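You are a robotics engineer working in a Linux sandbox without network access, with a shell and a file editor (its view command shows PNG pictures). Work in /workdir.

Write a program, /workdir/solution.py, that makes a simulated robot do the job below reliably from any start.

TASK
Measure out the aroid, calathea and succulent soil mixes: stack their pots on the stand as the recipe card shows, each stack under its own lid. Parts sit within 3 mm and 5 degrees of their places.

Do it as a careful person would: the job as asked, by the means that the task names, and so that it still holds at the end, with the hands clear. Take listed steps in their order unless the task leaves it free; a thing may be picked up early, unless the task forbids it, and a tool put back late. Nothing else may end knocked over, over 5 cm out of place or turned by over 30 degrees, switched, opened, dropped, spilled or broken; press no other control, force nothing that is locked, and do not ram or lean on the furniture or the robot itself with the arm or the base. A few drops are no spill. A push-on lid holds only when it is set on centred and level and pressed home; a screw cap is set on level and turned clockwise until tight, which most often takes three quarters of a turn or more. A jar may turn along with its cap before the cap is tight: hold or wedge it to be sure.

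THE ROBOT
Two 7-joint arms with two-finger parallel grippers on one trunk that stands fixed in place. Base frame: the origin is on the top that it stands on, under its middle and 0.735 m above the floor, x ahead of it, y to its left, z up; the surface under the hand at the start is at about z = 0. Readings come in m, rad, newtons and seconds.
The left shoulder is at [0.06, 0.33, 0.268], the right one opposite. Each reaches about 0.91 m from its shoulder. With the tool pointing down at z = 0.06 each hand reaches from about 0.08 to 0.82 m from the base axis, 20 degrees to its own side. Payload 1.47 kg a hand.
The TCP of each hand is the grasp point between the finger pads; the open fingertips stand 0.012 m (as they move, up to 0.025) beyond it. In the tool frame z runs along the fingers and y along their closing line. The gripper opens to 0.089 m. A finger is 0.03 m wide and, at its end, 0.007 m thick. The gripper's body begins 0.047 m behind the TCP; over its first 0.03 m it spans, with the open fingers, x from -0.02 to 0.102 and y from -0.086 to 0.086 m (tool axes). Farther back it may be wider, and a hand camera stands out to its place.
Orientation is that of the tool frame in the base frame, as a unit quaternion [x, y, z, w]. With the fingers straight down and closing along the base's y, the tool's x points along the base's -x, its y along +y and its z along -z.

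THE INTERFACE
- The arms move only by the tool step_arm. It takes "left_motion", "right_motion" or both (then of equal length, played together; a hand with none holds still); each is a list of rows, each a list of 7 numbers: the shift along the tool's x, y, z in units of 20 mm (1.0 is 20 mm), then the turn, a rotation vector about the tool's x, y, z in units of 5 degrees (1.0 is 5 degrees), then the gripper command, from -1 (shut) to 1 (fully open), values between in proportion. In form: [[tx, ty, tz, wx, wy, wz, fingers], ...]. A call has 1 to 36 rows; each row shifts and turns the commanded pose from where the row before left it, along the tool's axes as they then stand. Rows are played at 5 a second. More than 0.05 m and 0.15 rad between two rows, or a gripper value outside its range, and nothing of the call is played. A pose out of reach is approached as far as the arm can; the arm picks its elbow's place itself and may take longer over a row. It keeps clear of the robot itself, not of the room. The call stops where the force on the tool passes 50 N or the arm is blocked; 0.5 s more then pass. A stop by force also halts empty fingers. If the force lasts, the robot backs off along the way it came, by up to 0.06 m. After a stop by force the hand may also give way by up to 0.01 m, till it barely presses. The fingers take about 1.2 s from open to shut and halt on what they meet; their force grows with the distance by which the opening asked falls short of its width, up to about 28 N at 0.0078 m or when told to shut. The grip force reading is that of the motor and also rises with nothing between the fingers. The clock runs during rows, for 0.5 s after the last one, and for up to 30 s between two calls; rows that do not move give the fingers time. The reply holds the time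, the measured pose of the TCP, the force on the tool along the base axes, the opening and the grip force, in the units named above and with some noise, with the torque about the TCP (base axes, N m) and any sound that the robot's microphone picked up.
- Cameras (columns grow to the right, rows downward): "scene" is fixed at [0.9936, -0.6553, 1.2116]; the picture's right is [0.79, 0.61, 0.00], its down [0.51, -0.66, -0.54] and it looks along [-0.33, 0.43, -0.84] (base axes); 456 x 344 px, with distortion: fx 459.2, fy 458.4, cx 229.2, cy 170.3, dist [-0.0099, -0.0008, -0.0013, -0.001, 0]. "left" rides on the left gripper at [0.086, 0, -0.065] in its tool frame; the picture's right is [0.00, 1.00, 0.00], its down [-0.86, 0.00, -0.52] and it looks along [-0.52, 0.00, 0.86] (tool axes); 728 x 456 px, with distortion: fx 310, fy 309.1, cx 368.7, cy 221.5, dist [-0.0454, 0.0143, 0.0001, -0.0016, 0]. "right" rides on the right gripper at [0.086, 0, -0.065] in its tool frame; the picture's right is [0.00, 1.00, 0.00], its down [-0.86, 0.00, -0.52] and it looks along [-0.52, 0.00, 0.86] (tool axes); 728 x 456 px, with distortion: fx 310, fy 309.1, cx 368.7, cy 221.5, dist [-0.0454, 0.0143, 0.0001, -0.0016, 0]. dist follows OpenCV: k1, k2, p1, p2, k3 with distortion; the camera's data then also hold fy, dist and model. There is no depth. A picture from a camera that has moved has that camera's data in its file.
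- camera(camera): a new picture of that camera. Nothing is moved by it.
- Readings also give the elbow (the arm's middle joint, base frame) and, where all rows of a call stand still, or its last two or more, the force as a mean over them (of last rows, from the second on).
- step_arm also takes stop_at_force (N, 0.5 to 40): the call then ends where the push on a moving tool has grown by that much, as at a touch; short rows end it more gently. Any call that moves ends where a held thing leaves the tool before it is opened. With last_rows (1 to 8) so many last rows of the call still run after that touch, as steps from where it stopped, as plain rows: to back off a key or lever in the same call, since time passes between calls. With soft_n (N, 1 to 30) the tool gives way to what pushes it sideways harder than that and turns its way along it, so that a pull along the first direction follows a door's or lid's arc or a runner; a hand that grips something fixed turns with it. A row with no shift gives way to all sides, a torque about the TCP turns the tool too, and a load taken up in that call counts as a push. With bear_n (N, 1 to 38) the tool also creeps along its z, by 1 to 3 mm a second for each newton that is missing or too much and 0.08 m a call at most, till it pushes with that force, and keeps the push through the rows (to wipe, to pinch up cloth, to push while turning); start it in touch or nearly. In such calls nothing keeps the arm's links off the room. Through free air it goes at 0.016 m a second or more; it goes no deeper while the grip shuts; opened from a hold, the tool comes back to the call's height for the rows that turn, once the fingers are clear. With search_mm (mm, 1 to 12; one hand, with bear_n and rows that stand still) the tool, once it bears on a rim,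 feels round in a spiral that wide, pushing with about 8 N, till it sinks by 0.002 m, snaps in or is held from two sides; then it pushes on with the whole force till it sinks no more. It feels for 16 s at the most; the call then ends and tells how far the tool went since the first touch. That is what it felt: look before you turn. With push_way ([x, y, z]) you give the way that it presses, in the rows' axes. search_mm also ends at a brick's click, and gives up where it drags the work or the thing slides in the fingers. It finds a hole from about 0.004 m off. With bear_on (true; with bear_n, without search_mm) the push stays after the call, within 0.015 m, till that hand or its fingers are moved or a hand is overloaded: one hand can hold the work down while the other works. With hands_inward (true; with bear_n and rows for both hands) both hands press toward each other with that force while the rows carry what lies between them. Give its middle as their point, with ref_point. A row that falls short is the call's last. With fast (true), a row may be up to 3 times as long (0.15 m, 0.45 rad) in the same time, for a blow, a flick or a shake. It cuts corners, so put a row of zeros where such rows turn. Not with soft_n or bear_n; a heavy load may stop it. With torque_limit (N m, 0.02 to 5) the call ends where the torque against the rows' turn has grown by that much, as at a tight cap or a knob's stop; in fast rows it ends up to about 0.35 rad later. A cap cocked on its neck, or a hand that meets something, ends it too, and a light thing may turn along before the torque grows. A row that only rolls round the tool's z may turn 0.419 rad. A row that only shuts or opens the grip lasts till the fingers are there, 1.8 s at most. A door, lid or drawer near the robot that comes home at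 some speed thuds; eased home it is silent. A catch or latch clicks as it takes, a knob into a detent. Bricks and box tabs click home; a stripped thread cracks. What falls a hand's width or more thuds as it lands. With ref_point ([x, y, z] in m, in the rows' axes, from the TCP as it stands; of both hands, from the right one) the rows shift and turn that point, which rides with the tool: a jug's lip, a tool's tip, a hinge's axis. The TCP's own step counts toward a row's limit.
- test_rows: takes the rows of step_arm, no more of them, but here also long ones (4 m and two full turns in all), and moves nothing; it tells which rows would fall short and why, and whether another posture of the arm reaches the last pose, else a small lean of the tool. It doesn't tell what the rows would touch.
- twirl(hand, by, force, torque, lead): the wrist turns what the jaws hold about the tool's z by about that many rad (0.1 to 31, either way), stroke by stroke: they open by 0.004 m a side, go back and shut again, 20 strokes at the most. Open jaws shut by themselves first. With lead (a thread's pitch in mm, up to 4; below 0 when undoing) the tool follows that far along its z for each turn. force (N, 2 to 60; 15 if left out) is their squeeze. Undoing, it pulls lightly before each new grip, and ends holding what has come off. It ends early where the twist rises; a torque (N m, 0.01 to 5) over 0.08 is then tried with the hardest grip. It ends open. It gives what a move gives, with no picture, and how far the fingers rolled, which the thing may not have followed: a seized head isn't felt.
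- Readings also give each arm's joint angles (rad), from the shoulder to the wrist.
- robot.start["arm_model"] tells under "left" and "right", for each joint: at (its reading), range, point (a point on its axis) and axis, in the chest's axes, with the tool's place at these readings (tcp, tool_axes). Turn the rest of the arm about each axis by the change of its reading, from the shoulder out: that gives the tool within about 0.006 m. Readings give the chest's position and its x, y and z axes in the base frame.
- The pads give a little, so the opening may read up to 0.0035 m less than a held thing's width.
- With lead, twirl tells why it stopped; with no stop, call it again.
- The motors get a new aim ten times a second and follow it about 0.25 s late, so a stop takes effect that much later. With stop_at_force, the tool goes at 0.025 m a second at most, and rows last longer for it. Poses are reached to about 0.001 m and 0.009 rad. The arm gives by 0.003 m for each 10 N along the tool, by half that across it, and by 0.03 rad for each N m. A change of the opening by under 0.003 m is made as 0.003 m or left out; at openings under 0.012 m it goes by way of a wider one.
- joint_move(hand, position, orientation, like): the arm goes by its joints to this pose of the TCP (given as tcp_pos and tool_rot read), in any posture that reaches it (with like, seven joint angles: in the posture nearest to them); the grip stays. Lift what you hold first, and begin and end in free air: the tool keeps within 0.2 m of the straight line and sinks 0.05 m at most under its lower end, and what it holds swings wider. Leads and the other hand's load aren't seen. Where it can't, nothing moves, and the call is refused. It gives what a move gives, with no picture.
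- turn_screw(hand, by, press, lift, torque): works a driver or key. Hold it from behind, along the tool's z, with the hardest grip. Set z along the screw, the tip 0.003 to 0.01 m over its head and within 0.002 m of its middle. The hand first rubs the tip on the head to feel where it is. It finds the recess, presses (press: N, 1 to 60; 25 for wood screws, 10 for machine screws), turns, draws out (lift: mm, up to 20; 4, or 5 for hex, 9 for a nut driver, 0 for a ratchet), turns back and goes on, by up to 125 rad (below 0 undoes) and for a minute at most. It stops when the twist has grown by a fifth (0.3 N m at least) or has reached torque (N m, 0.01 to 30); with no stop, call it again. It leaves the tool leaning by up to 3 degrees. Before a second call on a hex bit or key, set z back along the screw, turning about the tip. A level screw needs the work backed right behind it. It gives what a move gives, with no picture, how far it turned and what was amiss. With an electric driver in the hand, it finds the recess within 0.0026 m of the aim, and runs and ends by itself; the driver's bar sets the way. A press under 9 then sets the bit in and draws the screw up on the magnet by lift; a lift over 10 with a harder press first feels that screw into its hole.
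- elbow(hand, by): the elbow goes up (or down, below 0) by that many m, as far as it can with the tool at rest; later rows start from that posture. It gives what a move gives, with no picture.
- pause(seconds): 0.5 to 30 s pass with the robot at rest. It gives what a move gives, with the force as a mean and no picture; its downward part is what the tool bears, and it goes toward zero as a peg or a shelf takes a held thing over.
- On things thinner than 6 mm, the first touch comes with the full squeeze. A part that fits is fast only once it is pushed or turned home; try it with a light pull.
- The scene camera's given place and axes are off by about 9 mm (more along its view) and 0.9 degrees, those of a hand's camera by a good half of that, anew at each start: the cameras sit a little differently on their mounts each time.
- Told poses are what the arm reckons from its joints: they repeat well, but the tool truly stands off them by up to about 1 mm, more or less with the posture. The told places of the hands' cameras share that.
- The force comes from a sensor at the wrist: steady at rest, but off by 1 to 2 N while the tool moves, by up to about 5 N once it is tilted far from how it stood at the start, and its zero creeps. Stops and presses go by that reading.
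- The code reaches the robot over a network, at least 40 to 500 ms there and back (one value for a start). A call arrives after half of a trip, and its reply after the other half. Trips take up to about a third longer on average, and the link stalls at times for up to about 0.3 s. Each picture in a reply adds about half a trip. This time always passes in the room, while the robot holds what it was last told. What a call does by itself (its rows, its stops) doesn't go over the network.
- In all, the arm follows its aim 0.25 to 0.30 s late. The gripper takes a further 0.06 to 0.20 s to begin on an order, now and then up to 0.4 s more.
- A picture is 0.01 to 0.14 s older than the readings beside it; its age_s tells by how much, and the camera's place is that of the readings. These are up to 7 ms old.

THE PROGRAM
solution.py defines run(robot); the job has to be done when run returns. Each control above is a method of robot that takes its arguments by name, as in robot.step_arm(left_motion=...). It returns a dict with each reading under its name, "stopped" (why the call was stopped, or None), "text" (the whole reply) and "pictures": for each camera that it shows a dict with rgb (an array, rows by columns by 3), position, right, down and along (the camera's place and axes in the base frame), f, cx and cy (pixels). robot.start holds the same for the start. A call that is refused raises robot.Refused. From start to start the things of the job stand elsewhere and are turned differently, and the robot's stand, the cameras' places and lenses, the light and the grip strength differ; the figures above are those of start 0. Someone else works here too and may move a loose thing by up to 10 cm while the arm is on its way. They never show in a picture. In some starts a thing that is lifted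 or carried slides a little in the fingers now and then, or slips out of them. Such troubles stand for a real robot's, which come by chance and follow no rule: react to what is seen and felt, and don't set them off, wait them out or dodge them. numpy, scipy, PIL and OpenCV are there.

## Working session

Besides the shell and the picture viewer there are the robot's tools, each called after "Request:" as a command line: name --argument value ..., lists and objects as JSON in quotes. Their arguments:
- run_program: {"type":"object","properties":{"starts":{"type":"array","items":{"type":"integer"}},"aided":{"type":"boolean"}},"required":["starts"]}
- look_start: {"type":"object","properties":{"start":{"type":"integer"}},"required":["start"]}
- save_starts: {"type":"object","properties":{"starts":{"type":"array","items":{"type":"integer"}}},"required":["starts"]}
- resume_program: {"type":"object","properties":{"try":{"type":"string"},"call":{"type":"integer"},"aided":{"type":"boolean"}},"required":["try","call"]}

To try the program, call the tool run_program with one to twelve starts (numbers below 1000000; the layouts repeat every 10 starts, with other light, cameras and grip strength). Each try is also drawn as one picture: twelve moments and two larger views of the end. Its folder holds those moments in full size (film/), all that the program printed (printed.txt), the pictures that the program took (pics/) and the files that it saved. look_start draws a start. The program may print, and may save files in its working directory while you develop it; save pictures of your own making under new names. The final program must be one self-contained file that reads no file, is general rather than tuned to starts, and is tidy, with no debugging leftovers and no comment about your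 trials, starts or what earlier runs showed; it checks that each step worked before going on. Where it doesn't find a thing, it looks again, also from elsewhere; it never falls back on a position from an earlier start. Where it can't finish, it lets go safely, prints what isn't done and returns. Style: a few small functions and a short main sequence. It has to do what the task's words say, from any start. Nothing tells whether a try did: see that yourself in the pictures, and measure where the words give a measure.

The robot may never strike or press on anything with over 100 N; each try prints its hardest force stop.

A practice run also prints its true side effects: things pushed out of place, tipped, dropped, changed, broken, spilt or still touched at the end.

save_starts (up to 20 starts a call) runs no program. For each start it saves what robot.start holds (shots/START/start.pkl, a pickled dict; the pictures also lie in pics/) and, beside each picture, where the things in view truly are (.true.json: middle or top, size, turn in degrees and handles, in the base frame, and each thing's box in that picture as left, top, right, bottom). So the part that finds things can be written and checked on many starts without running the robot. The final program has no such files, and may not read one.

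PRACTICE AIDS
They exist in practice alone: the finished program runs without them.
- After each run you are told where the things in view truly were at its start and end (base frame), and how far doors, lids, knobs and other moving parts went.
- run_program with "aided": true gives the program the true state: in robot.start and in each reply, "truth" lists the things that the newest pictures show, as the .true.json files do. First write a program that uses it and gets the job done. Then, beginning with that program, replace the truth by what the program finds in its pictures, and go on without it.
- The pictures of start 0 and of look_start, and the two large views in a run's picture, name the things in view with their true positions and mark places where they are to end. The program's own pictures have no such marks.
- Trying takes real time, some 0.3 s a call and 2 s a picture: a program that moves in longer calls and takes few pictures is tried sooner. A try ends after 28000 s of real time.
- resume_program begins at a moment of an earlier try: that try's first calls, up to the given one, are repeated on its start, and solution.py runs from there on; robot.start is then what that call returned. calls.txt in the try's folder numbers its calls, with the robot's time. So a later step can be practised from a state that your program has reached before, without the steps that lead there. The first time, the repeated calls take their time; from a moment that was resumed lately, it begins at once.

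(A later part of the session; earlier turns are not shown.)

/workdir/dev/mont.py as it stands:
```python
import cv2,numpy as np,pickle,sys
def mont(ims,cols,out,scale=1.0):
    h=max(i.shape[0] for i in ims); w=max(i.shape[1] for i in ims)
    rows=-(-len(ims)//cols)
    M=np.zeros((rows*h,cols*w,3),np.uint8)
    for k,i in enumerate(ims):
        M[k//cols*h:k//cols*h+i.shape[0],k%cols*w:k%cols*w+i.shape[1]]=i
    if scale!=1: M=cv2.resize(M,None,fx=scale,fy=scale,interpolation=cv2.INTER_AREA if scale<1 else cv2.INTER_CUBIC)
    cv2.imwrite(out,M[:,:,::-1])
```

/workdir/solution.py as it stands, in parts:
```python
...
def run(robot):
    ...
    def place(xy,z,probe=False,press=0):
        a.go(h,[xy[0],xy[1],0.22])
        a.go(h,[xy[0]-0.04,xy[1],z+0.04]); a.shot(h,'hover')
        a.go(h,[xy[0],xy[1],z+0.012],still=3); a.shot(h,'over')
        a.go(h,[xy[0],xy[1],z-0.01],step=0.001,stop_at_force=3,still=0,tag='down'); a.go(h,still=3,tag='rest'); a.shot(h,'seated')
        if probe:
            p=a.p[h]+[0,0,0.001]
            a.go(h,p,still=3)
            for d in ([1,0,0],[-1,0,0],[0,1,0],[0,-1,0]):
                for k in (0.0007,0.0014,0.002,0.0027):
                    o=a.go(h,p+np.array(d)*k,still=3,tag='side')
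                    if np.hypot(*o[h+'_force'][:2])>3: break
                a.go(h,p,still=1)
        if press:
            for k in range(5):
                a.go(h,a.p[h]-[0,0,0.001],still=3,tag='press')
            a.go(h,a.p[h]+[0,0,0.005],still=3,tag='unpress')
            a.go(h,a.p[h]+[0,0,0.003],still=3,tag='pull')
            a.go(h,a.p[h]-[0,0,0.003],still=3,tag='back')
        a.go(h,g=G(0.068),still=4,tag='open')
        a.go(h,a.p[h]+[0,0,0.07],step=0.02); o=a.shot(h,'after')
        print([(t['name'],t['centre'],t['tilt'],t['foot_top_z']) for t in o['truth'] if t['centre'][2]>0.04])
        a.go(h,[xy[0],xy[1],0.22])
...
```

```bash
cd /workdir; grep -vE "^ right.*F \[-?0\.[0-9], -?0\.[0-9], -?0\.[0-9]\].*  $" runs/004_start0/printed.txt | sed 's/ right t//; s/j7.*el [0-9.]*//' | cut -c1-330 | head -75; grep -n -B3 -A3 "blocked\|50 N\|force on" runs/004_start0/printed.txt | cut -c1-400 | head -20
```

```text
 left t 3.2 [0.4 0.4 0.3] err [-0.3  0.3  0. ] 0.36deg F [0.0, -0.2, -0.1] T [0.02, 0.0, 0.0] op 0.0888 0.1   
mat touch 16.5 [ 0.56 -0.29  0.02] err [-0.1  0.  12.3] 0.19deg F [-0.2, 0.1, 0.3] T [0.01, 0.0, 0.01] op 0.052 0.3  stopped in row 26 (right hand): the force on the tool changed by as much as was asked; the commanded pose now lies on the row's line, as far along as the tool got 
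shut 27.0 [ 0.566 -0.177  0.038] err [-0.2  0.2  0. ] 0.14deg F [-0.1, -0.1, 0.3] T [0.02, -0.01, 0.0] op 0.052 27.3   
lift 29.6 [ 0.566 -0.177  0.22 ] err [-0.3 -0.4  0.4] 0.14deg F [0.0, 0.0, -0.3] T [0.0, 0.0, -0.01] op 0.052 27.8   
down 38.1 [ 0.4028 -0.077   0.053 ] err [ 0.   1.2 14.4] 0.14deg F [-0.5, -0.3, 0.2] T [-0.01, 0.0, 0.0] op 0.052 27.7  stopped in row 10 (right hand): the force on the tool changed by as much as was asked; the commanded pose now lies on the row's line, as far along as the tool got 
rest 39.5 [ 0.4028 -0.0758  0.0674] err [0.1 0.1 0.1] 0.14deg F [-0.2, -0.4, 0.0] T [0.02, 0.01, 0.0] op 0.052 27.8   
side 42.6 [ 0.4035 -0.0758  0.0684] err [-0.5  0.1 -0.1] 0.14deg F [0.0, 0.0, -0.2] T [0.01, 0.0, 0.0] op 0.052 27.6   
side 44.1 [ 0.4042 -0.0758  0.0684] err [-0.1 -0.5 -0.4] 0.24deg F [-1.3, -0.2, 0.6] T [-0.02, 0.02, -0.01] op 0.052 27.9   
side 45.5 [ 0.4048 -0.0758  0.0684] err [-0.2 -0.5 -0.4] 0.14deg F [-0.1, -0.1, -0.1] T [0.01, -0.02, 0.0] op 0.052 27.7   
side 47.0 [ 0.4055 -0.0758  0.0684] err [-0.9 -0.5 -0.4] 0.14deg F [-0.2, 0.0, -0.2] T [0.0, -0.02, -0.01] op 0.052 27.7   
side 49.5 [ 0.4021 -0.0758  0.0684] err [ 0.4 -0.9 -0.3] 0.14deg F [0.0, 0.1, 0.0] T [-0.01, 0.01, 0.0] op 0.052 27.3   
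side 50.9 [ 0.4014 -0.0758  0.0684] err [ 0.5  0.1 -0.4] 0.14deg F [-0.2, 0.1, -0.2] T [-0.02, -0.02, 0.0] op 0.052 27.6   
side 52.4 [ 0.4008 -0.0758  0.0684] err [ 0.4 -0.8  0.4] 0.14deg F [-0.2, 0.1, -0.1] T [-0.02, -0.02, -0.01] op 0.052 27.8   
side 53.9 [ 0.4001 -0.0758  0.0684] err [-0.4 -0.2  0.3] 0.14deg F [0.0, 0.0, -0.2] T [0.0, 0.01, 0.0] op 0.052 27.1   
side 56.4 [ 0.4028 -0.0751  0.0684] err [ 0.1 -0.7  0. ] 0.14deg F [-0.1, 0.1, 0.0] T [-0.02, -0.02, 0.0] op 0.052 27.2   
side 57.8 [ 0.4028 -0.0744  0.0684] err [ 0.2 -0.2 -0.2] 0.14deg F [-0.2, 0.0, -0.2] T [0.0, -0.02, 0.0] op 0.052 27.1   
side 59.2 [ 0.4028 -0.0738  0.0684] err [ 0.2 -0.8 -0.2] 0.14deg F [-0.1, 0.0, -0.1] T [0.01, -0.02, 0.0] op 0.052 27.4   
side 60.7 [ 0.4028 -0.0731  0.0684] err [-0.5 -0.3 -0.1] 0.14deg F [-0.2, 0.0, 0.0] T [0.03, -0.04, -0.01] op 0.052 27.5   
side 63.2 [ 0.4028 -0.0765  0.0684] err [ 0.5 -0.4 -0.4] 0.14deg F [0.0, 0.2, -0.2] T [-0.03, 0.01, 0.0] op 0.052 27.3   
side 64.6 [ 0.4028 -0.0772  0.0684] err [-0.4 -0.1 -0.3] 0.14deg F [-0.1, 0.2, -0.3] T [-0.02, -0.01, 0.0] op 0.052 27.4   
side 66.1 [ 0.4028 -0.0778  0.0684] err [0.5 0.  0.3] 0.14deg F [-0.1, 0.3, -0.3] T [-0.04, -0.01, 0.0] op 0.052 27.6   
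side 67.5 [ 0.4028 -0.0785  0.0684] err [-0.6 -0.3  0.5] 0.14deg F [-0.1, 0.2, -0.2] T [-0.04, -0.01, -0.01] op 0.052 27.6   
open 70.8 [ 0.4028 -0.0758  0.0684] err [ 0.1 -0.1  0.1] 0.14deg F [-0.1, 0.0, 0.1] T [-0.01, -0.01, 0.0] op 0.0676 0.0   
[('coco coir pot', [0.402, -0.077, 0.051], 0, [0.033, 0.069])]
shut 83.7 [ 0.343 -0.315  0.038] err [-0.5  0.2  0.3] 0.26deg F [0.1, 0.0, 0.5] T [0.0, 0.0, 0.0] op 0.052 27.0   
lift 86.4 [ 0.343 -0.315  0.22 ] err [-0.7  0.4 -0.2] 0.32deg F [-0.2, 0.0, -0.2] T [0.0, -0.02, -0.01] op 0.052 27.1   
down 96.2 [ 0.4028 -0.077   0.084 ] err [-0.2 -0.1  9.3] 0.14deg F [0.0, 0.1, 0.6] T [-0.01, 0.03, 0.0] op 0.052 27.4  stopped in row 15 (right hand): the force on the tool changed by as much as was asked; the commanded pose now lies on the row's line, as far along as the tool got 
rest 97.6 [ 0.4026 -0.0771  0.0933] err [0. 0. 0.] 0.14deg F [0.0, -0.1, 0.6] T [0.02, 0.02, 0.0] op 0.052 26.8   
press 99.3 [ 0.4026 -0.0771  0.0923] err [0.1 0.1 0.9] 0.14deg F [-0.7, -0.6, 2.9] T [0.01, 0.09, 0.01] op 0.052 27.1   
press 100.7 [ 0.4026 -0.0771  0.0913] err [0.2 0.1 1.9] 0.18deg F [-2.3, -1.8, 6.3] T [0.02, 0.1, 0.0] op 0.052 26.7   
press 102.2 [ 0.4026 -0.0771  0.0903] err [0.2 0.2 2.9] 0.18deg F [-3.8, -2.6, 9.8] T [-0.02, 0.12, -0.02] op 0.052 26.7   
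press 103.6 [ 0.4026 -0.0771  0.0893] err [0.4 0.4 3.8] 0.26deg F [-5.3, -3.5, 13.0] T [-0.03, 0.14, -0.05] op 0.052 27.5   
press 105.1 [ 0.4026 -0.0771  0.0883] err [0.5 0.5 4.8] 0.23deg F [-6.9, -4.5, 16.3] T [-0.04, 0.15, -0.07] op 0.052 27.1   
unpress 106.5 [ 0.4026 -0.0771  0.0933] err [ 0.1 -0.5  0. ] 0.08deg F [-0.1, -0.2, 0.7] T [0.01, 0.04, 0.01] op 0.052 26.9   
pull 108.0 [ 0.4026 -0.0771  0.0963] err [ 0.1 -0.6 -0.2] 0.14deg F [0.0, 0.1, -0.1] T [-0.01, 0.01, -0.01] op 0.052 27.1   
back 109.5 [ 0.4026 -0.0771  0.0933] err [ 0.  -0.5 -0.3] 0.14deg F [-0.1, 0.2, 0.8] T [0.02, 0.0, 0.0] op 0.052 26.9   
open 111.5 [ 0.4026 -0.0771  0.0933] err [ 0.  -0.5 -0.3] 0.14deg F [-0.1, 0.0, 0.3] T [0.01, 0.0, 0.0] op 0.0676 0.1   
[('coco coir pot', [0.402, -0.077, 0.051], 0, [0.033, 0.069]), ('orchid bark pot', [0.403, -0.078, 0.081], 0, [0.063, 0.099])]
shut 123.5 [ 0.388 -0.19   0.038] err [ 0.1 -0.6 -0.1] 0.08deg F [-0.1, 0.0, 0.5] T [0.0, -0.01, 0.0] op 0.0516 27.1   
lift 126.1 [ 0.388 -0.19   0.22 ] err [ 0.1 -1.2 -0.6] 0.08deg F [0.0, 0.0, -0.1] T [-0.01, 0.01, 0.0] op 0.0516 27.4   
down 134.9 [ 0.4028 -0.077   0.115 ] err [0.3 0.2 7.3] 0.14deg F [0.0, -0.2, 0.3] T [0.02, -0.01, 0.0] op 0.0516 27.7  stopped in row 16 (right hand): the force on the tool changed by as much as was asked; the commanded pose now lies on the row's line, as far along as the tool got 
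rest 136.4 [ 0.4031 -0.0768  0.1223] err [0. 0. 0.] 0.14deg F [0.0, -0.1, 0.1] T [0.01, 0.0, 0.0] op 0.0516 27.5   
open 138.7 [ 0.4031 -0.0768  0.1223] err [0. 0. 0.] 0.14deg F [0.0, -0.1, 0.3] T [0.01, 0.0, 0.0] op 0.0684 0.0   
[('coco coir pot', [0.402, -0.077, 0.051], 0, [0.033, 0.069]), ('orchid bark pot', [0.403, -0.077, 0.081], 0, [0.063, 0.099]), ('perlite pot', [0.403, -0.077, 0.111], 0, [0.093, 0.129])]
shut 150.8 [ 0.538 -0.039  0.038] err [ 0. -1.  0.] 0.23deg F [0.0, -0.3, 0.5] T [0.02, 0.0, 0.0] op 0.0512 27.5   
lift 153.4 [ 0.538 -0.039  0.22 ] err [ 0.5 -1.1 -0.2] 0.23deg F [-0.4, -0.2, -0.5] T [0.02, -0.06, 0.0] op 0.0512 27.4   
down 163.1 [0.4008 0.1066 0.053 ] err [1.  0.3 9.8] 0.26deg F [-0.4, 0.0, 0.8] T [0.05, -0.03, 0.01] op 0.0512 27.6  stopped in row 16 (right hand): the force on the tool changed by as much as was asked; the commanded pose now lies on the row's line, as far along as the tool got 
rest 164.6 [0.4018 0.1069 0.0628] err [-0.8 -0.1 -0.2] 0.14deg F [0.8, 2.0, 0.0] T [0.04, -0.08, 0.02] op 0.0512 27.1   
open 166.8 [0.4018 0.1069 0.0628] err [-0.8 -0.1 -0.3] 0.14deg F [-0.3, -0.1, 0.3] T [0.02, -0.06, 0.0] op 0.0676 0.0   
[('coco coir pot', [0.402, -0.078, 0.051], 0, [0.033, 0.069]), ('orchid bark pot', [0.403, -0.077, 0.081], 0, [0.063, 0.099]), ('grit pot', [0.401, 0.106, 0.051], 0, [0.033, 0.069]), ('perlite pot', [0.403, -0.077, 0.111], 0, [0.093, 0.129])]
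shut 179.5 [0.624 0.124 0.038] err [-37.4  -3.5  -0.8] 0.19deg F [-0.3, 0.0, 0.3] T [0.0, -0.04, 0.0] op 0.0 21.8  stopped in row 8 (right hand): the held thing left the tool; the commanded pose is now the measured one 
lift 181.2 [0.624 0.124 0.22 ] err [-14.4  -1.  -66.9] 0.53deg F [-0.3, -0.2, 0.2] T [0.02, -0.05, 0.0] op 0.0 22.8   
 185.0 [0.3608 0.1066 0.134 ] err [  0.2  -3.1 -40.1] 0.19deg F [-0.4, -0.8, 0.9] T [0.11, -0.05, 0.0] op 0.0 22.7  stopped in row 4 (right hand): the force on the tool passed its limit at 50 N (the readings are from after the stop); the commanded pose is now the measured one 
down 191.8 [0.4008 0.1066 0.084 ] err [0.7 0.4 4. ] 0.19deg F [-0.2, -0.2, 0.5] T [0.02, -0.03, 0.0] op 0.0 21.9  stopped in row 21 (right hand): the force on the tool changed by as much as was asked; the commanded pose now lies on the row's line, as far along as the tool got 
rest 193.2 [0.4015 0.107  0.088 ] err [0.  0.1 0. ] 0.19deg F [-0.2, -0.2, 0.5] T [0.03, -0.03, 0.0] op 0.0 22.1   
open 196.6 [0.4015 0.107  0.088 ] err [-0.1  0.6  1.6] 0.39deg F [-0.1, 0.3, 3.5] T [0.08, -0.06, 0.01] op 0.0692 1.3   
[('coco coir pot', [0.402, -0.078, 0.051], 0, [0.033, 0.069]), ('orchid bark pot', [0.403, -0.078, 0.081], 0, [0.063, 0.099]), ('grit pot', [0.403, 0.107, 0.055], 12, [0.03, 0.081]), ('perlite pot', [0.403, -0.078, 0.111], 0, [0.093, 0.129])]
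shut 210.2 [ 0.449 -0.291  0.038] err [ 0.9  0.5 -0.2] 0.03deg F [-0.1, -0.3, 0.5] T [0.03, -0.02, 0.01] op 0.0524 27.3   
lift 212.9 [ 0.449 -0.291  0.22 ] err [0.1 0.1 0. ] 0.03deg F [-0.3, 0.0, 0.2] T [-0.01, -0.05, 0.0] op 0.0524 27.3   
down 224.7 [0.4008 0.1066 0.115 ] err [-0.5  0.  -1. ] 0.03deg F [-0.2, 0.0, 0.4] T [-0.01, -0.04, 0.0] op 0.0524 27.5   
rest 226.2 [0.4008 0.1066 0.115 ] err [-0.5  0.1 -0.9] 0.15deg F [-0.4, -0.1, 0.3] T [0.01, -0.06, 0.0] op 0.0524 27.3   
press 227.8 [0.4008 0.1066 0.114 ] err [-0.3 -0.2 -1.2] 0.03deg F [-0.3, 0.0, 0.4] T [0.01, -0.04, 0.0] op 0.0524 27.2   
press 229.3 [0.4008 0.1066 0.113 ] err [-0.2 -0.2 -1.2] 0.03deg F [-0.5, 0.0, 0.4] T [0.01, -0.08, -0.01] op 0.0524 27.3   
press 230.7 [0.4008 0.1066 0.112 ] err [-0.2  0.1 -1.2] 0.15deg F [-0.4, -0.1, 0.3] T [0.01, -0.07, -0.01] op 0.0524 27.5   
press 232.2 [0.4008 0.1066 0.111 ] err [-0.4 -0.1 -1.4] 0.03deg F [-0.4, -0.2, 0.1] T [0.03, -0.05, 0.0] op 0.0524 26.7   
press 233.6 [0.4008 0.1066 0.11  ] err [-0.3  0.  -1.6] 0.03deg F [-0.3, 0.0, 0.2] T [0.0, -0.04, 0.0] op 0.0524 26.7   
unpress 235.1 [0.4008 0.1066 0.115 ] err [-0.5 -0.3 -1.4] 0.15deg F [-0.2, 0.0, 0.0] T [0.0, -0.04, -0.01] op 0.0524 27.9   
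pull 236.5 [0.4008 0.1066 0.118 ] err [-0.2  0.  -1.6] 0.15deg F [-0.3, -0.1, 0.1] T [0.02, -0.05, -0.01] op 0.0524 27.4   
back 238.0 [0.4008 0.1066 0.115 ] err [-0.3  0.1 -1.2] 0.15deg F [-0.4, -0.1, 0.2] T [0.01, -0.07, 0.0] op 0.0524 27.2   
open 240.0 [0.4008 0.1066 0.115 ] err [-0.3  0.1 -1.2] 0.03deg F [-0.5, -0.1, 0.3] T [0.01, -0.08, 0.0] op 0.0684 0.1   
[('coco coir pot', [0.402, -0.078, 0.051], 0, [0.033, 0.069]), ('orchid bark pot', [0.403, -0.078, 0.081], 0, [0.063, 0.099]), ('grit pot', [0.401, 0.107, 0.051], 0, [0.033, 0.069]), ('perlite pot', [0.403, -0.078, 0.111], 0, [0.093, 0.129])]
1- left t 3.2 [0.4 0.4 0.3] err [-0.3  0.3  0. ] 0.36deg F [0.0, -0.2, -0.1] T [0.02, 0.0, 0.0] op 0.0888 0.1 j7 -1.522 el 0.5429  
2- right t 6.5 [ 0.5  -0.3   0.25] err [0.2 0.5 0.9] 0.18deg F [-0.2, 0.3, 0.7] T [-0.02, -0.03, 0.0] op 0.0888 0.0 j7 -1.346 el 0.5609  
3- right t 10.7 [ 0.56 -0.29  0.08] err [0.1 0.1 0.1] 0.22deg F [-0.1, 0.2, 0.1] T [-0.03, -0.01, 0.0] op 0.052 0.0 j7 -0.351 el 0.5061  
4:mat touch right t 16.5 [ 0.56 -0.29  0.02] err [-0.1  0.  12.3] 0.19deg F [-0.2, 0.1, 0.3] T [0.01, 0.0, 0.01] op 0.052 0.3 j7 -0.412 el 0.4871 stopped in row 26 (right hand): the force on the tool changed by as much as was asked; the commanded pose now lies on the row's line, as far along as the tool got 
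5- right t 17.8 [ 0.56 -0.29  0.1 ] err [-0.4  0.2 -0.2] 0.12deg F [0.0, 0.0, -0.1] T [0.01, -0.01, 0.0] op 0.0888 0.0 j7 -0.304 el 0.5161  
6- right t 19.6 [ 0.566 -0.177  0.22 ] err [-0.2  0.3  0.1] 0.22deg F [0.1, 0.0, -0.2] T [-0.01, 0.01, 0.0] op 0.0888 0.1 j7 0.023 el 0.531  
7- right t 21.3 [ 0.566 -0.177  0.11 ] err [-0.4  0.  -0.5] 0.27deg F [0.1, 0.1, 0.1] T [-0.01, 0.01, 0.0] op 0.0888 0.1 j7 -0.096 el 0.504  
--
11- right t 31.7 [ 0.4028 -0.077   0.22  ] err [0.2 0.7 0.4] 0.27deg F [0.0, 0.1, -0.1] T [-0.02, 0.0, 0.0] op 0.052 26.7 j7 0.813 el 0.559  
12- right t 33.3 [ 0.3628 -0.077   0.103 ] err [ 0.5  0.8 -0.2] 0.23deg F [-0.2, -0.1, -0.3] T [0.01, -0.03, 0.01] op 0.052 27.5 j7 0.756 el 0.562  
13- right t 35.2 [ 0.4028 -0.077   0.075 ] err [0.1 1.1 0.8] 0.14deg F [-0.1, 0.0, -0.2] T [0.01, -0.02, 0.0] op 0.052 27.3 j7 0.379 el 0.5471  
14:down right t 38.1 [ 0.4028 -0.077   0.053 ] err [ 0.   1.2 14.4] 0.14deg F [-0.5, -0.3, 0.2] T [-0.01, 0.0, 0.0] op 0.052 27.7 j7 0.349 el 0.544 stopped in row 10 (right hand): the force on the tool changed by as much as was asked; the commanded pose now lies on the row's line, as far along as the tool got 
15-rest right t 39.5 [ 0.4028 -0.0758  0.0674] err [0.1 0.1 0.1] 0.14deg F [-0.2, -0.4, 0.0] T [0.02, 0.01, 0.0] op 0.052 27.8 j7 0.349 el 0.544  
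16- right t 41.2 [ 0.4028 -0.0758  0.0684] err [ 0.2  0.1 -0.1] 0.14deg F [-0.1, 0.0, 0.0] T [0.01, -0.01, 0.0] op 0.052 27.7 j7 0.353 el 0.5441  
17-side right t 42.6 [ 0.4035 -0.0758  0.0684] err [-0.5  0.1 -0.1] 0.14deg F [0.0, 0.0, -0.2] T [0.01, 0.0, 0.0] op 0.052 27.6 j7 0.353 el 0.5441  
--
46- right t 89.0 [ 0.4028 -0.077   0.22  ] err [-0.2 -0.1 -0.1] 0.14deg F [-0.1, 0.0, -0.2] T [0.0, -0.02, 0.0] op 0.052 26.8 j7 0.836 el 0.5569  
47- right t 90.4 [ 0.3628 -0.077   0.134 ] err [-0.1 -0.8  0.3] 0.14deg F [0.0, 0.1, 0.0] T [0.0, 0.0, 0.0] op 0.052 26.9 j7 0.888 el 0.5589  
48- right t 92.3 [ 0.4028 -0.077   0.106 ] err [-0.1 -0.5 -0.4] 0.14deg F [0.0, 0.0, -0.1] T [0.0, 0.0, 0.0] op 0.052 27.3 j7 0.501 el 0.5569  
49:down right t 96.2 [ 0.4028 -0.077   0.084 ] err [-0.2 -0.1  9.3] 0.14deg F [0.0, 0.1, 0.6] T [-0.01, 0.03, 0.0] op 0.052 27.4 j7 0.424 el 0.552 stopped in row 15 (right hand): the force on the tool changed by as much as was asked; the commanded pose now lies on the row's line, as far along as the tool got 
```

View /workdir/runs/004_start0/film.png

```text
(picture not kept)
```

```bash
cd /workdir; python3 -c "
import sys; sys.path.insert(0,'dev')
from mont import *
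S=pickle.load(open('runs/004_start0/shots.pkl','rb'))
print([(i,s['tag']) for i,s in enumerate(S)][:10])
I=[1,2,5,8, 10,11,14,16, 19,22,23,24, 28,31,32,35, 46,47,49,53]
mont([S[i]['rgb'][40:456,160:580] for i in I],4,'v/a.png',1)
"
```

```text
[(0, 'high'), (1, 'above'), (2, 'around'), (3, 'shut'), (4, 'held'), (5, 'hover'), (6, 'over'), (7, 'seated'), (8, 'after'), (9, 'high')]
```

View /workdir/v/a.png

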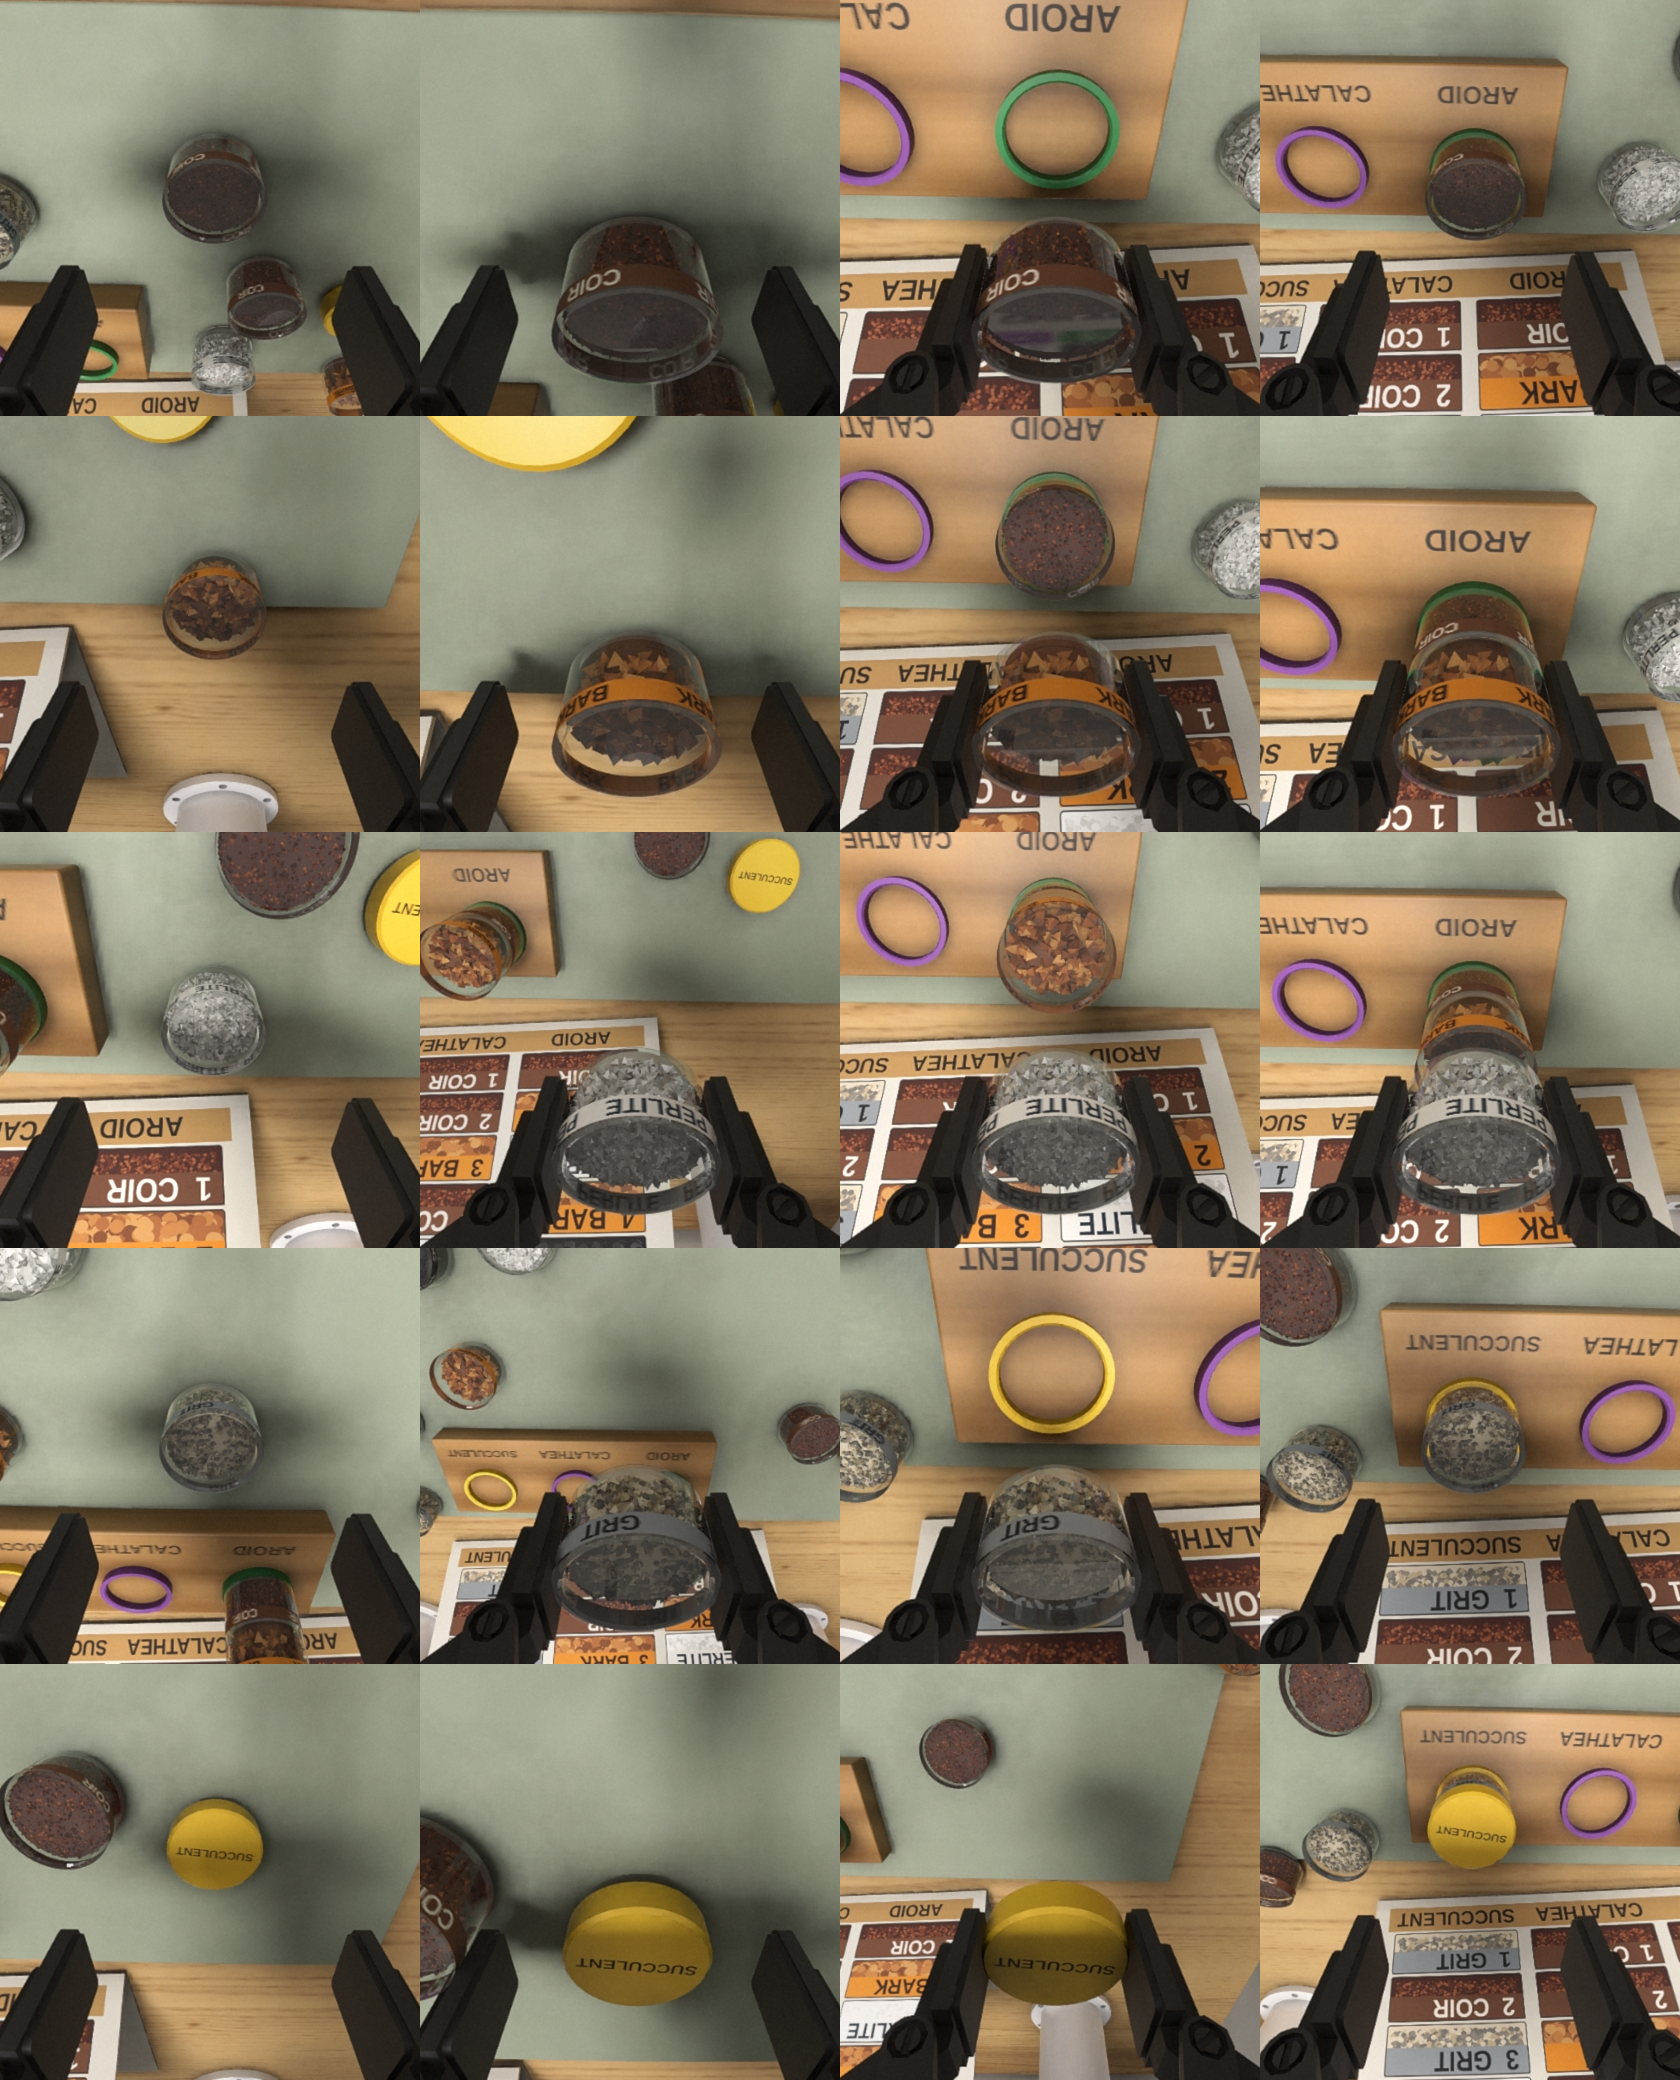

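```bash
cd /workdir; cat > dev/base2.py <<'E'
import numpy as np, time, pickle
from scipy.spatial.transform import Rotation as Rot
np.set_printoptions(precision=2,suppress=True,linewidth=170)
def down(yaw=0., pitch=0., roll=0.):
    return Rot.from_euler('ZYX',[yaw,180+pitch,roll],degrees=True).as_matrix()
CAM=np.array([0.086,0,-0.065]); ALONG=np.array([-0.518,0,0.8554])
def aim(target,R,dist): return np.array(target)-R@(CAM+ALONG*dist)
SH=[]
class Arm:
    def __init__(s,robot,h): s.r=robot; s.h=h; s.sg=1 if h=='left' else -1; s.g=1; s.note(robot.start)
    def note(s,o):
        h=s.h; s.o=o; s.p=np.array(o[h+'_tcp_pos']); s.R=Rot.from_quat(o[h+'_tool_rot']).as_matrix()
        s.F=np.array(o[h+'_force']); s.T=np.array(o[h+'_wrist_torque']); s.op=o[h+'_opening']
    def go(s,p=None,R=None,w=None,step=.04,still=1,**k):
        p=s.p if p is None else np.array(p); R=s.R if R is None else R
        if w is not None: s.g=min(1,w/.0444-1)
        t=Rot.from_matrix(s.R.T@R).as_rotvec()
        n=int(max(1,np.ceil(np.linalg.norm(p-s.p)/step),np.ceil(np.linalg.norm(t)/.14)))
        rows=[[*((s.R@Rot.from_rotvec(t*i/n).as_matrix()).T@(p-s.p)/n/.02),*np.degrees(t/n)/5,s.g] for i in range(n)]+[[0]*6+[s.g]]*still
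        rows=np.array(rows).tolist()
        while rows:
            o=s.r.step_arm(**{s.h+'_motion':rows[:36]},**k); rows=rows[36:]
            if o['stopped']: break
        s.note(o)
        if np.linalg.norm(s.p-p)>.004 and not o['stopped']: print('SHORT',s.h,p,s.p,o['text'][-900:])
        return o['stopped']
    def fine(s,p,R,tol=.0003):
        for i in range(5):
            s.go(p,R)
            if np.linalg.norm((s.p-p)[:2])<tol: break
        return i+1
    def shot(s,tag='',**k):
        o=s.r.camera(camera=s.h)
        SH.append(dict(o['pictures'][s.h],hand=s.h,tag=tag,truth=o.get('truth'),tcp=s.p,rot=s.R,opening=s.op,j=s.o[s.h+'_joint angles'],**k))
        return o
def save(): pickle.dump(SH,open('shots.pkl','wb'))
E
cat > dev/e4.py <<'E'
def run(robot):
    L,A=Arm(robot,'left'),Arm(robot,'right')
    RING=np.array([0.4028,-0.077]); R=down(180)
    L.go([0.40,0.40,0.30],down(90)); A.go([0.5,-0.3,0.25],down(-90))
    def pick(x,y,z=0.038):
        A.go([x,y,0.2],R,w=.08); A.go([x,y,.06],R); A.fine([x,y,z],R); p=A.p; A.go(w=0,still=6); off=np.array([x-p[0],0]); A.go([x,y,.2],R); return off
    def show(full):
        A.go([0.54,-0.12,0.26],R)
        L.go([0.50,0.30,0.30],down(179)); L.go([0.54,0.3,0.3],down(270))
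        Rl=down(270,-50)
        L.go(aim([.54,-.12,.25],Rl,.24),Rl); L.shot('side',other=(A.p,A.R))
        if full:
            L.go(aim([.54,-.12,.34],Rl,.33),Rl); L.shot('side',other=(A.p,A.R))
            A.go(R=down(-90)); L.shot('side',other=(A.p,A.R))
            A.go(R=R)
        L.go([0.54,0.3,0.3],down(270)); L.go([0.40,0.40,0.30],down(179))
    def probe(z,off,offs):
        c=RING-off
        A.go([*c,.2],R)
        for d in offs:
            d=np.array(d)/1000
            n=A.fine([*(c+d),z+.009],R); s=A.p[:2]-c
            A.go(A.p-[0,0,.014],step=.001,still=0,stop_at_force=2.5)
            e=A.p[:2]-c; zz=A.p[2]-z
            F0,T0=A.F,A.T
            A.go(A.p-[0,0,.001],still=3)
            print('aim',d*1000,n,'start',s*1000,'end',e*1000,'dz %.1f'%(zz*1000),'then',(A.p-[*c,z])*1000,A.F,A.T)
            if np.all(d==0):
                if zz<.002:
                    A.go(A.p+[0,0,.002]); p=A.p
                    for u in ([1,0,0],[-1,0,0],[0,1,0],[0,-1,0]):
                        for k in range(6):
                            A.go(A.p+np.array(u)*.0005,still=3)
                            if np.hypot(*A.F[:2])>1.5: break
                        print('   wall',u,(A.p[:2]-c)*1000,A.F)
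                        A.go(p)
            A.go(A.p+[0,0,z+.010-A.p[2]])
        A.fine([*c,z+.009],R); A.go(A.p-[0,0,.014],step=.001,still=0,stop_at_force=2.5); print('final',(A.p-[*c,z])*1000)
    def leave():
        A.go(w=.068,still=3); A.go(A.p+[0,0,.07]); o=A.shot('after')
        print([(t['name'],t['centre'],t['tilt'],t['foot_top_z']) for t in o['truth'] if t['centre'][2]>0.04]); A.go([*A.p[:2],.2])
    offs=[(0,0),(1,0),(1.5,0),(2,0),(3,0),(-1,0),(-1.5,0),(-2,0),(0,1),(0,1.5),(0,2.2),(0,-1),(0,-1.5),(0,-2.2)]
    off=pick(.566,-.177); show(True); probe(.062,off,offs); leave()
    off=pick(.474,-.215); probe(.092,off,offs); leave()
    off=pick(.449,-.291); show(False); probe(.122,off,offs[:7])
    for k in range(8):
        A.go(A.p-[0,0,.001],still=3); print('press',A.p*1000,A.F,A.o['text'][-200:].replace('\n',' ') if k==7 else '')
    A.go(A.p+[0,0,.012],step=.001,still=3); print('pull',A.p*1000,A.F); A.shot('pulled')
    A.go(A.p-[0,0,.014],step=.001,still=0,stop_at_force=2.5)
    leave()
    save()
E
cat dev/base2.py dev/e4.py > solution.py
```

```text
(no output)
```

Request:
run_program --starts '[0]' --aided true

```text
start 0: the program ran to its end; ended at 525 s after 372 calls; force stops 0; side effects: none; picture: runs/005_start0/film.png
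truly, at the start (base frame, m): coco coir pot middle [0.566, -0.177, 0.027], turned -103.0 degrees; orchid bark pot middle [0.529, 0.101, 0.027], turned -161.0 degrees; perlite pot middle [0.556, 0.446, 0.027], turned -2.0 degrees; orchid bark pot middle [0.561, -0.421, 0.027], turned 147.0 degrees; charcoal pot middle [0.624, 0.124, 0.027], turned -23.0 degrees; aroid lid middle [0.438, 0.31, 0.019], turned -87.0 degrees; coco coir pot middle [0.474, -0.215, 0.027], turned -104.0 degrees; coco coir pot middle [0.392, 0.424, 0.027], turned -96.0 degrees; orchid bark pot middle [0.343, -0.315, 0.027], turned -92.0 degrees; coco coir pot middle [0.474, 0.196, 0.027], turned 177.0 degrees; perlite pot middle [0.636, 0.042, 0.027], turned -20.0 degrees; calathea lid middle [0.566, 0.201, 0.019], turned 178.0 degrees; grit pot middle [0.358, 0.212, 0.027], turned -92.0 degrees; coco coir pot middle [0.32, 0.289, 0.025], turned 104.0 degrees; grit pot middle [0.538, -0.039, 0.027], turned 153.0 degrees; perlite pot middle [0.388, -0.19, 0.027], turned -59.0 degrees
truly, at the end (base frame, m): coco coir pot middle [0.403, -0.077, 0.051], turned -102.0 degrees; orchid bark pot middle [0.529, 0.101, 0.027], turned -161.0 degrees; perlite pot middle [0.556, 0.446, 0.027], turned -2.0 degrees; orchid bark pot middle [0.561, -0.421, 0.027], turned 147.0 degrees; charcoal pot middle [0.624, 0.124, 0.027], turned -23.0 degrees; aroid lid middle [0.438, 0.31, 0.019], turned -87.0 degrees; coco coir pot middle [0.403, -0.077, 0.081], turned -102.0 degrees; coco coir pot middle [0.392, 0.424, 0.027], turned -96.0 degrees; orchid bark pot middle [0.343, -0.315, 0.027], turned -92.0 degrees; coco coir pot middle [0.474, 0.196, 0.027], turned 177.0 degrees; perlite pot middle [0.636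, 0.042, 0.027], turned -20.0 degrees; calathea lid middle [0.566, 0.201, 0.019], turned 178.0 degrees; grit pot middle [0.358, 0.212, 0.027], turned -92.0 degrees; coco coir pot middle [0.318, 0.289, 0.024], turned 104.0 degrees; grit pot middle [0.538, -0.039, 0.027], turned 153.0 degrees; perlite pot middle [0.389, -0.19, 0.027], turned -59.0 degrees
 [1, 0, 0] [2.8 0.3] [-0.8 -0.1  0.5]
   wall [-1, 0, 0] [-1.6  0.8] [-0.2  0.   0.5]
   wall [0, 1, 0] [-1.3  3.5] [ 0.  -1.3  1.3]
   wall [0, -1, 0] [ 0.3 -1.8] [-0.3 -0.1  0.3]
aim [1. 0.] 5 start [ 1.  -0.2] end [ 1.  -0.5] dz 1.0 then [ 1.1 -0.3  0.9] [-0.8 -0.2  3.1] [ 0.01 -0.01  0.  ]
aim [1.5 0. ] 5 start [1.4 0.7] end [1.7 1. ] dz 0.5 then [2.  0.9 0.4] [-1.3 -0.4  3.3] [ 0.02 -0.01  0.  ]
aim [2. 0.] 1 start [1.8 0.2] end [2. 1.] dz 0.6 then [2.3 0.7 0.6] [-1.9  0.5  3. ] [0.14 0.04 0.02]
aim [3. 0.] 4 start [3.2 0. ] end [2.7 0.1] dz 1.0 then [2.5 0.2 0.7] [-1.9 -0.3  2.6] [0.01 0.02 0.01]
aim [-1.  0.] 5 start [-1.5  0.6] end [-1.   1.2] dz 0.7 then [-1.   1.1  0.6] [-0.5 -0.1  3.2] [ 0.05 -0.04  0.  ]
aim [-1.5  0. ] 5 start [-1.3  0.6] end [-1.9  0.2] dz 0.7 then [-1.6  0.4  0.8] [-0.4 -0.3  3.1] [ 0.01 -0.11  0.  ]
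final [0.2 1.1 0.5]
press [402.5 -76.1 122.6] [0.6 0.3 3.1] 
press [402.7 -76.  122.4] [-1.1 -0.8  5.3] 
press [402.9 -75.8 122.4] [-2.4 -1.8  8.3] 
press [402.8 -75.9 122.4] [-1.7 -1.3  9.6] 
press [402.9 -75.8 122.3] [-2.6 -1.9 11.8] 
press [403.  -75.8 122.3] [-3.6 -2.8 14.4] 
press [403.1 -75.7 122.3] [-4.3 -3.4 16.5] 
press [403.2 -75.6 122.3] [-5.5 -4.3 19.2] w: [0.1029, -0.294, 0.56] right joints allow a turn about the tool's z of: [2.443, -3.665] chest position: [-0.0002, 0.0, 0.2679] chest axes: [[1.0, 0.0, 0.0003], [0.0, 1.0, 0.0], [-0.0003, 0.0, 1.0]]
SHORT right [ 0.4  -0.08  0.13] [ 0.4  -0.08  0.13] time_s: 518.3
left_tcp_pos: [0.4007, 0.3995, 0.3002]
left_tool_rot: [1.0, -0.01, -0.001, -0.003]
left_force: [0.6, -0.1, -0.2]
left_mean force: [0.47, 0.01, -0.18]
left_wrist_torque: [0.01, 0.08, 0.0]
left_opening: 0.0888
left_finger_force: 0.1
left_joint angles: [0.459, -0.531, -0.52, 2.255, -0.264, 1.367, 0.035]
left_elbow: [-0.0259, 0.402, 0.544]
right_tcp_pos: [0.4023, -0.0767, 0.1262]
right_tool_rot: [1.0, -0.001, -0.001, 0.0]
right_force: [-0.4, 0.0, 0.4]
right_mean force: [-0.35, -0.05, 0.35]
right_wrist_torque: [0.0, -0.06, -0.01]
right_opening: 0.0528
right_finger_force: 27.4
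right_joint angles: [1.344, 0.005, -0.709, 2.354, 0.005, 0.785, 0.634]
right_elbow: [0.103, -0.298, 0.5611]
right joints allow a turn about the tool's z of: [2.269, -3.665]
chest position: [-0.0001, 0.0, 0.2679]
chest axes: [[1.0, 0.0, 0.0], [0.0, 1.0, 0.0], [0.0, 0.0, 1.0]]
pull [402.3 -76.7 126.2] [-0.4  0.   0.4]
[('coco coir pot', [0.403, -0.077, 0.051], 0, [0.033, 0.069]), ('coco coir pot', [0.403, -0.077, 0.081], 0, [0.063, 0.099])]
```

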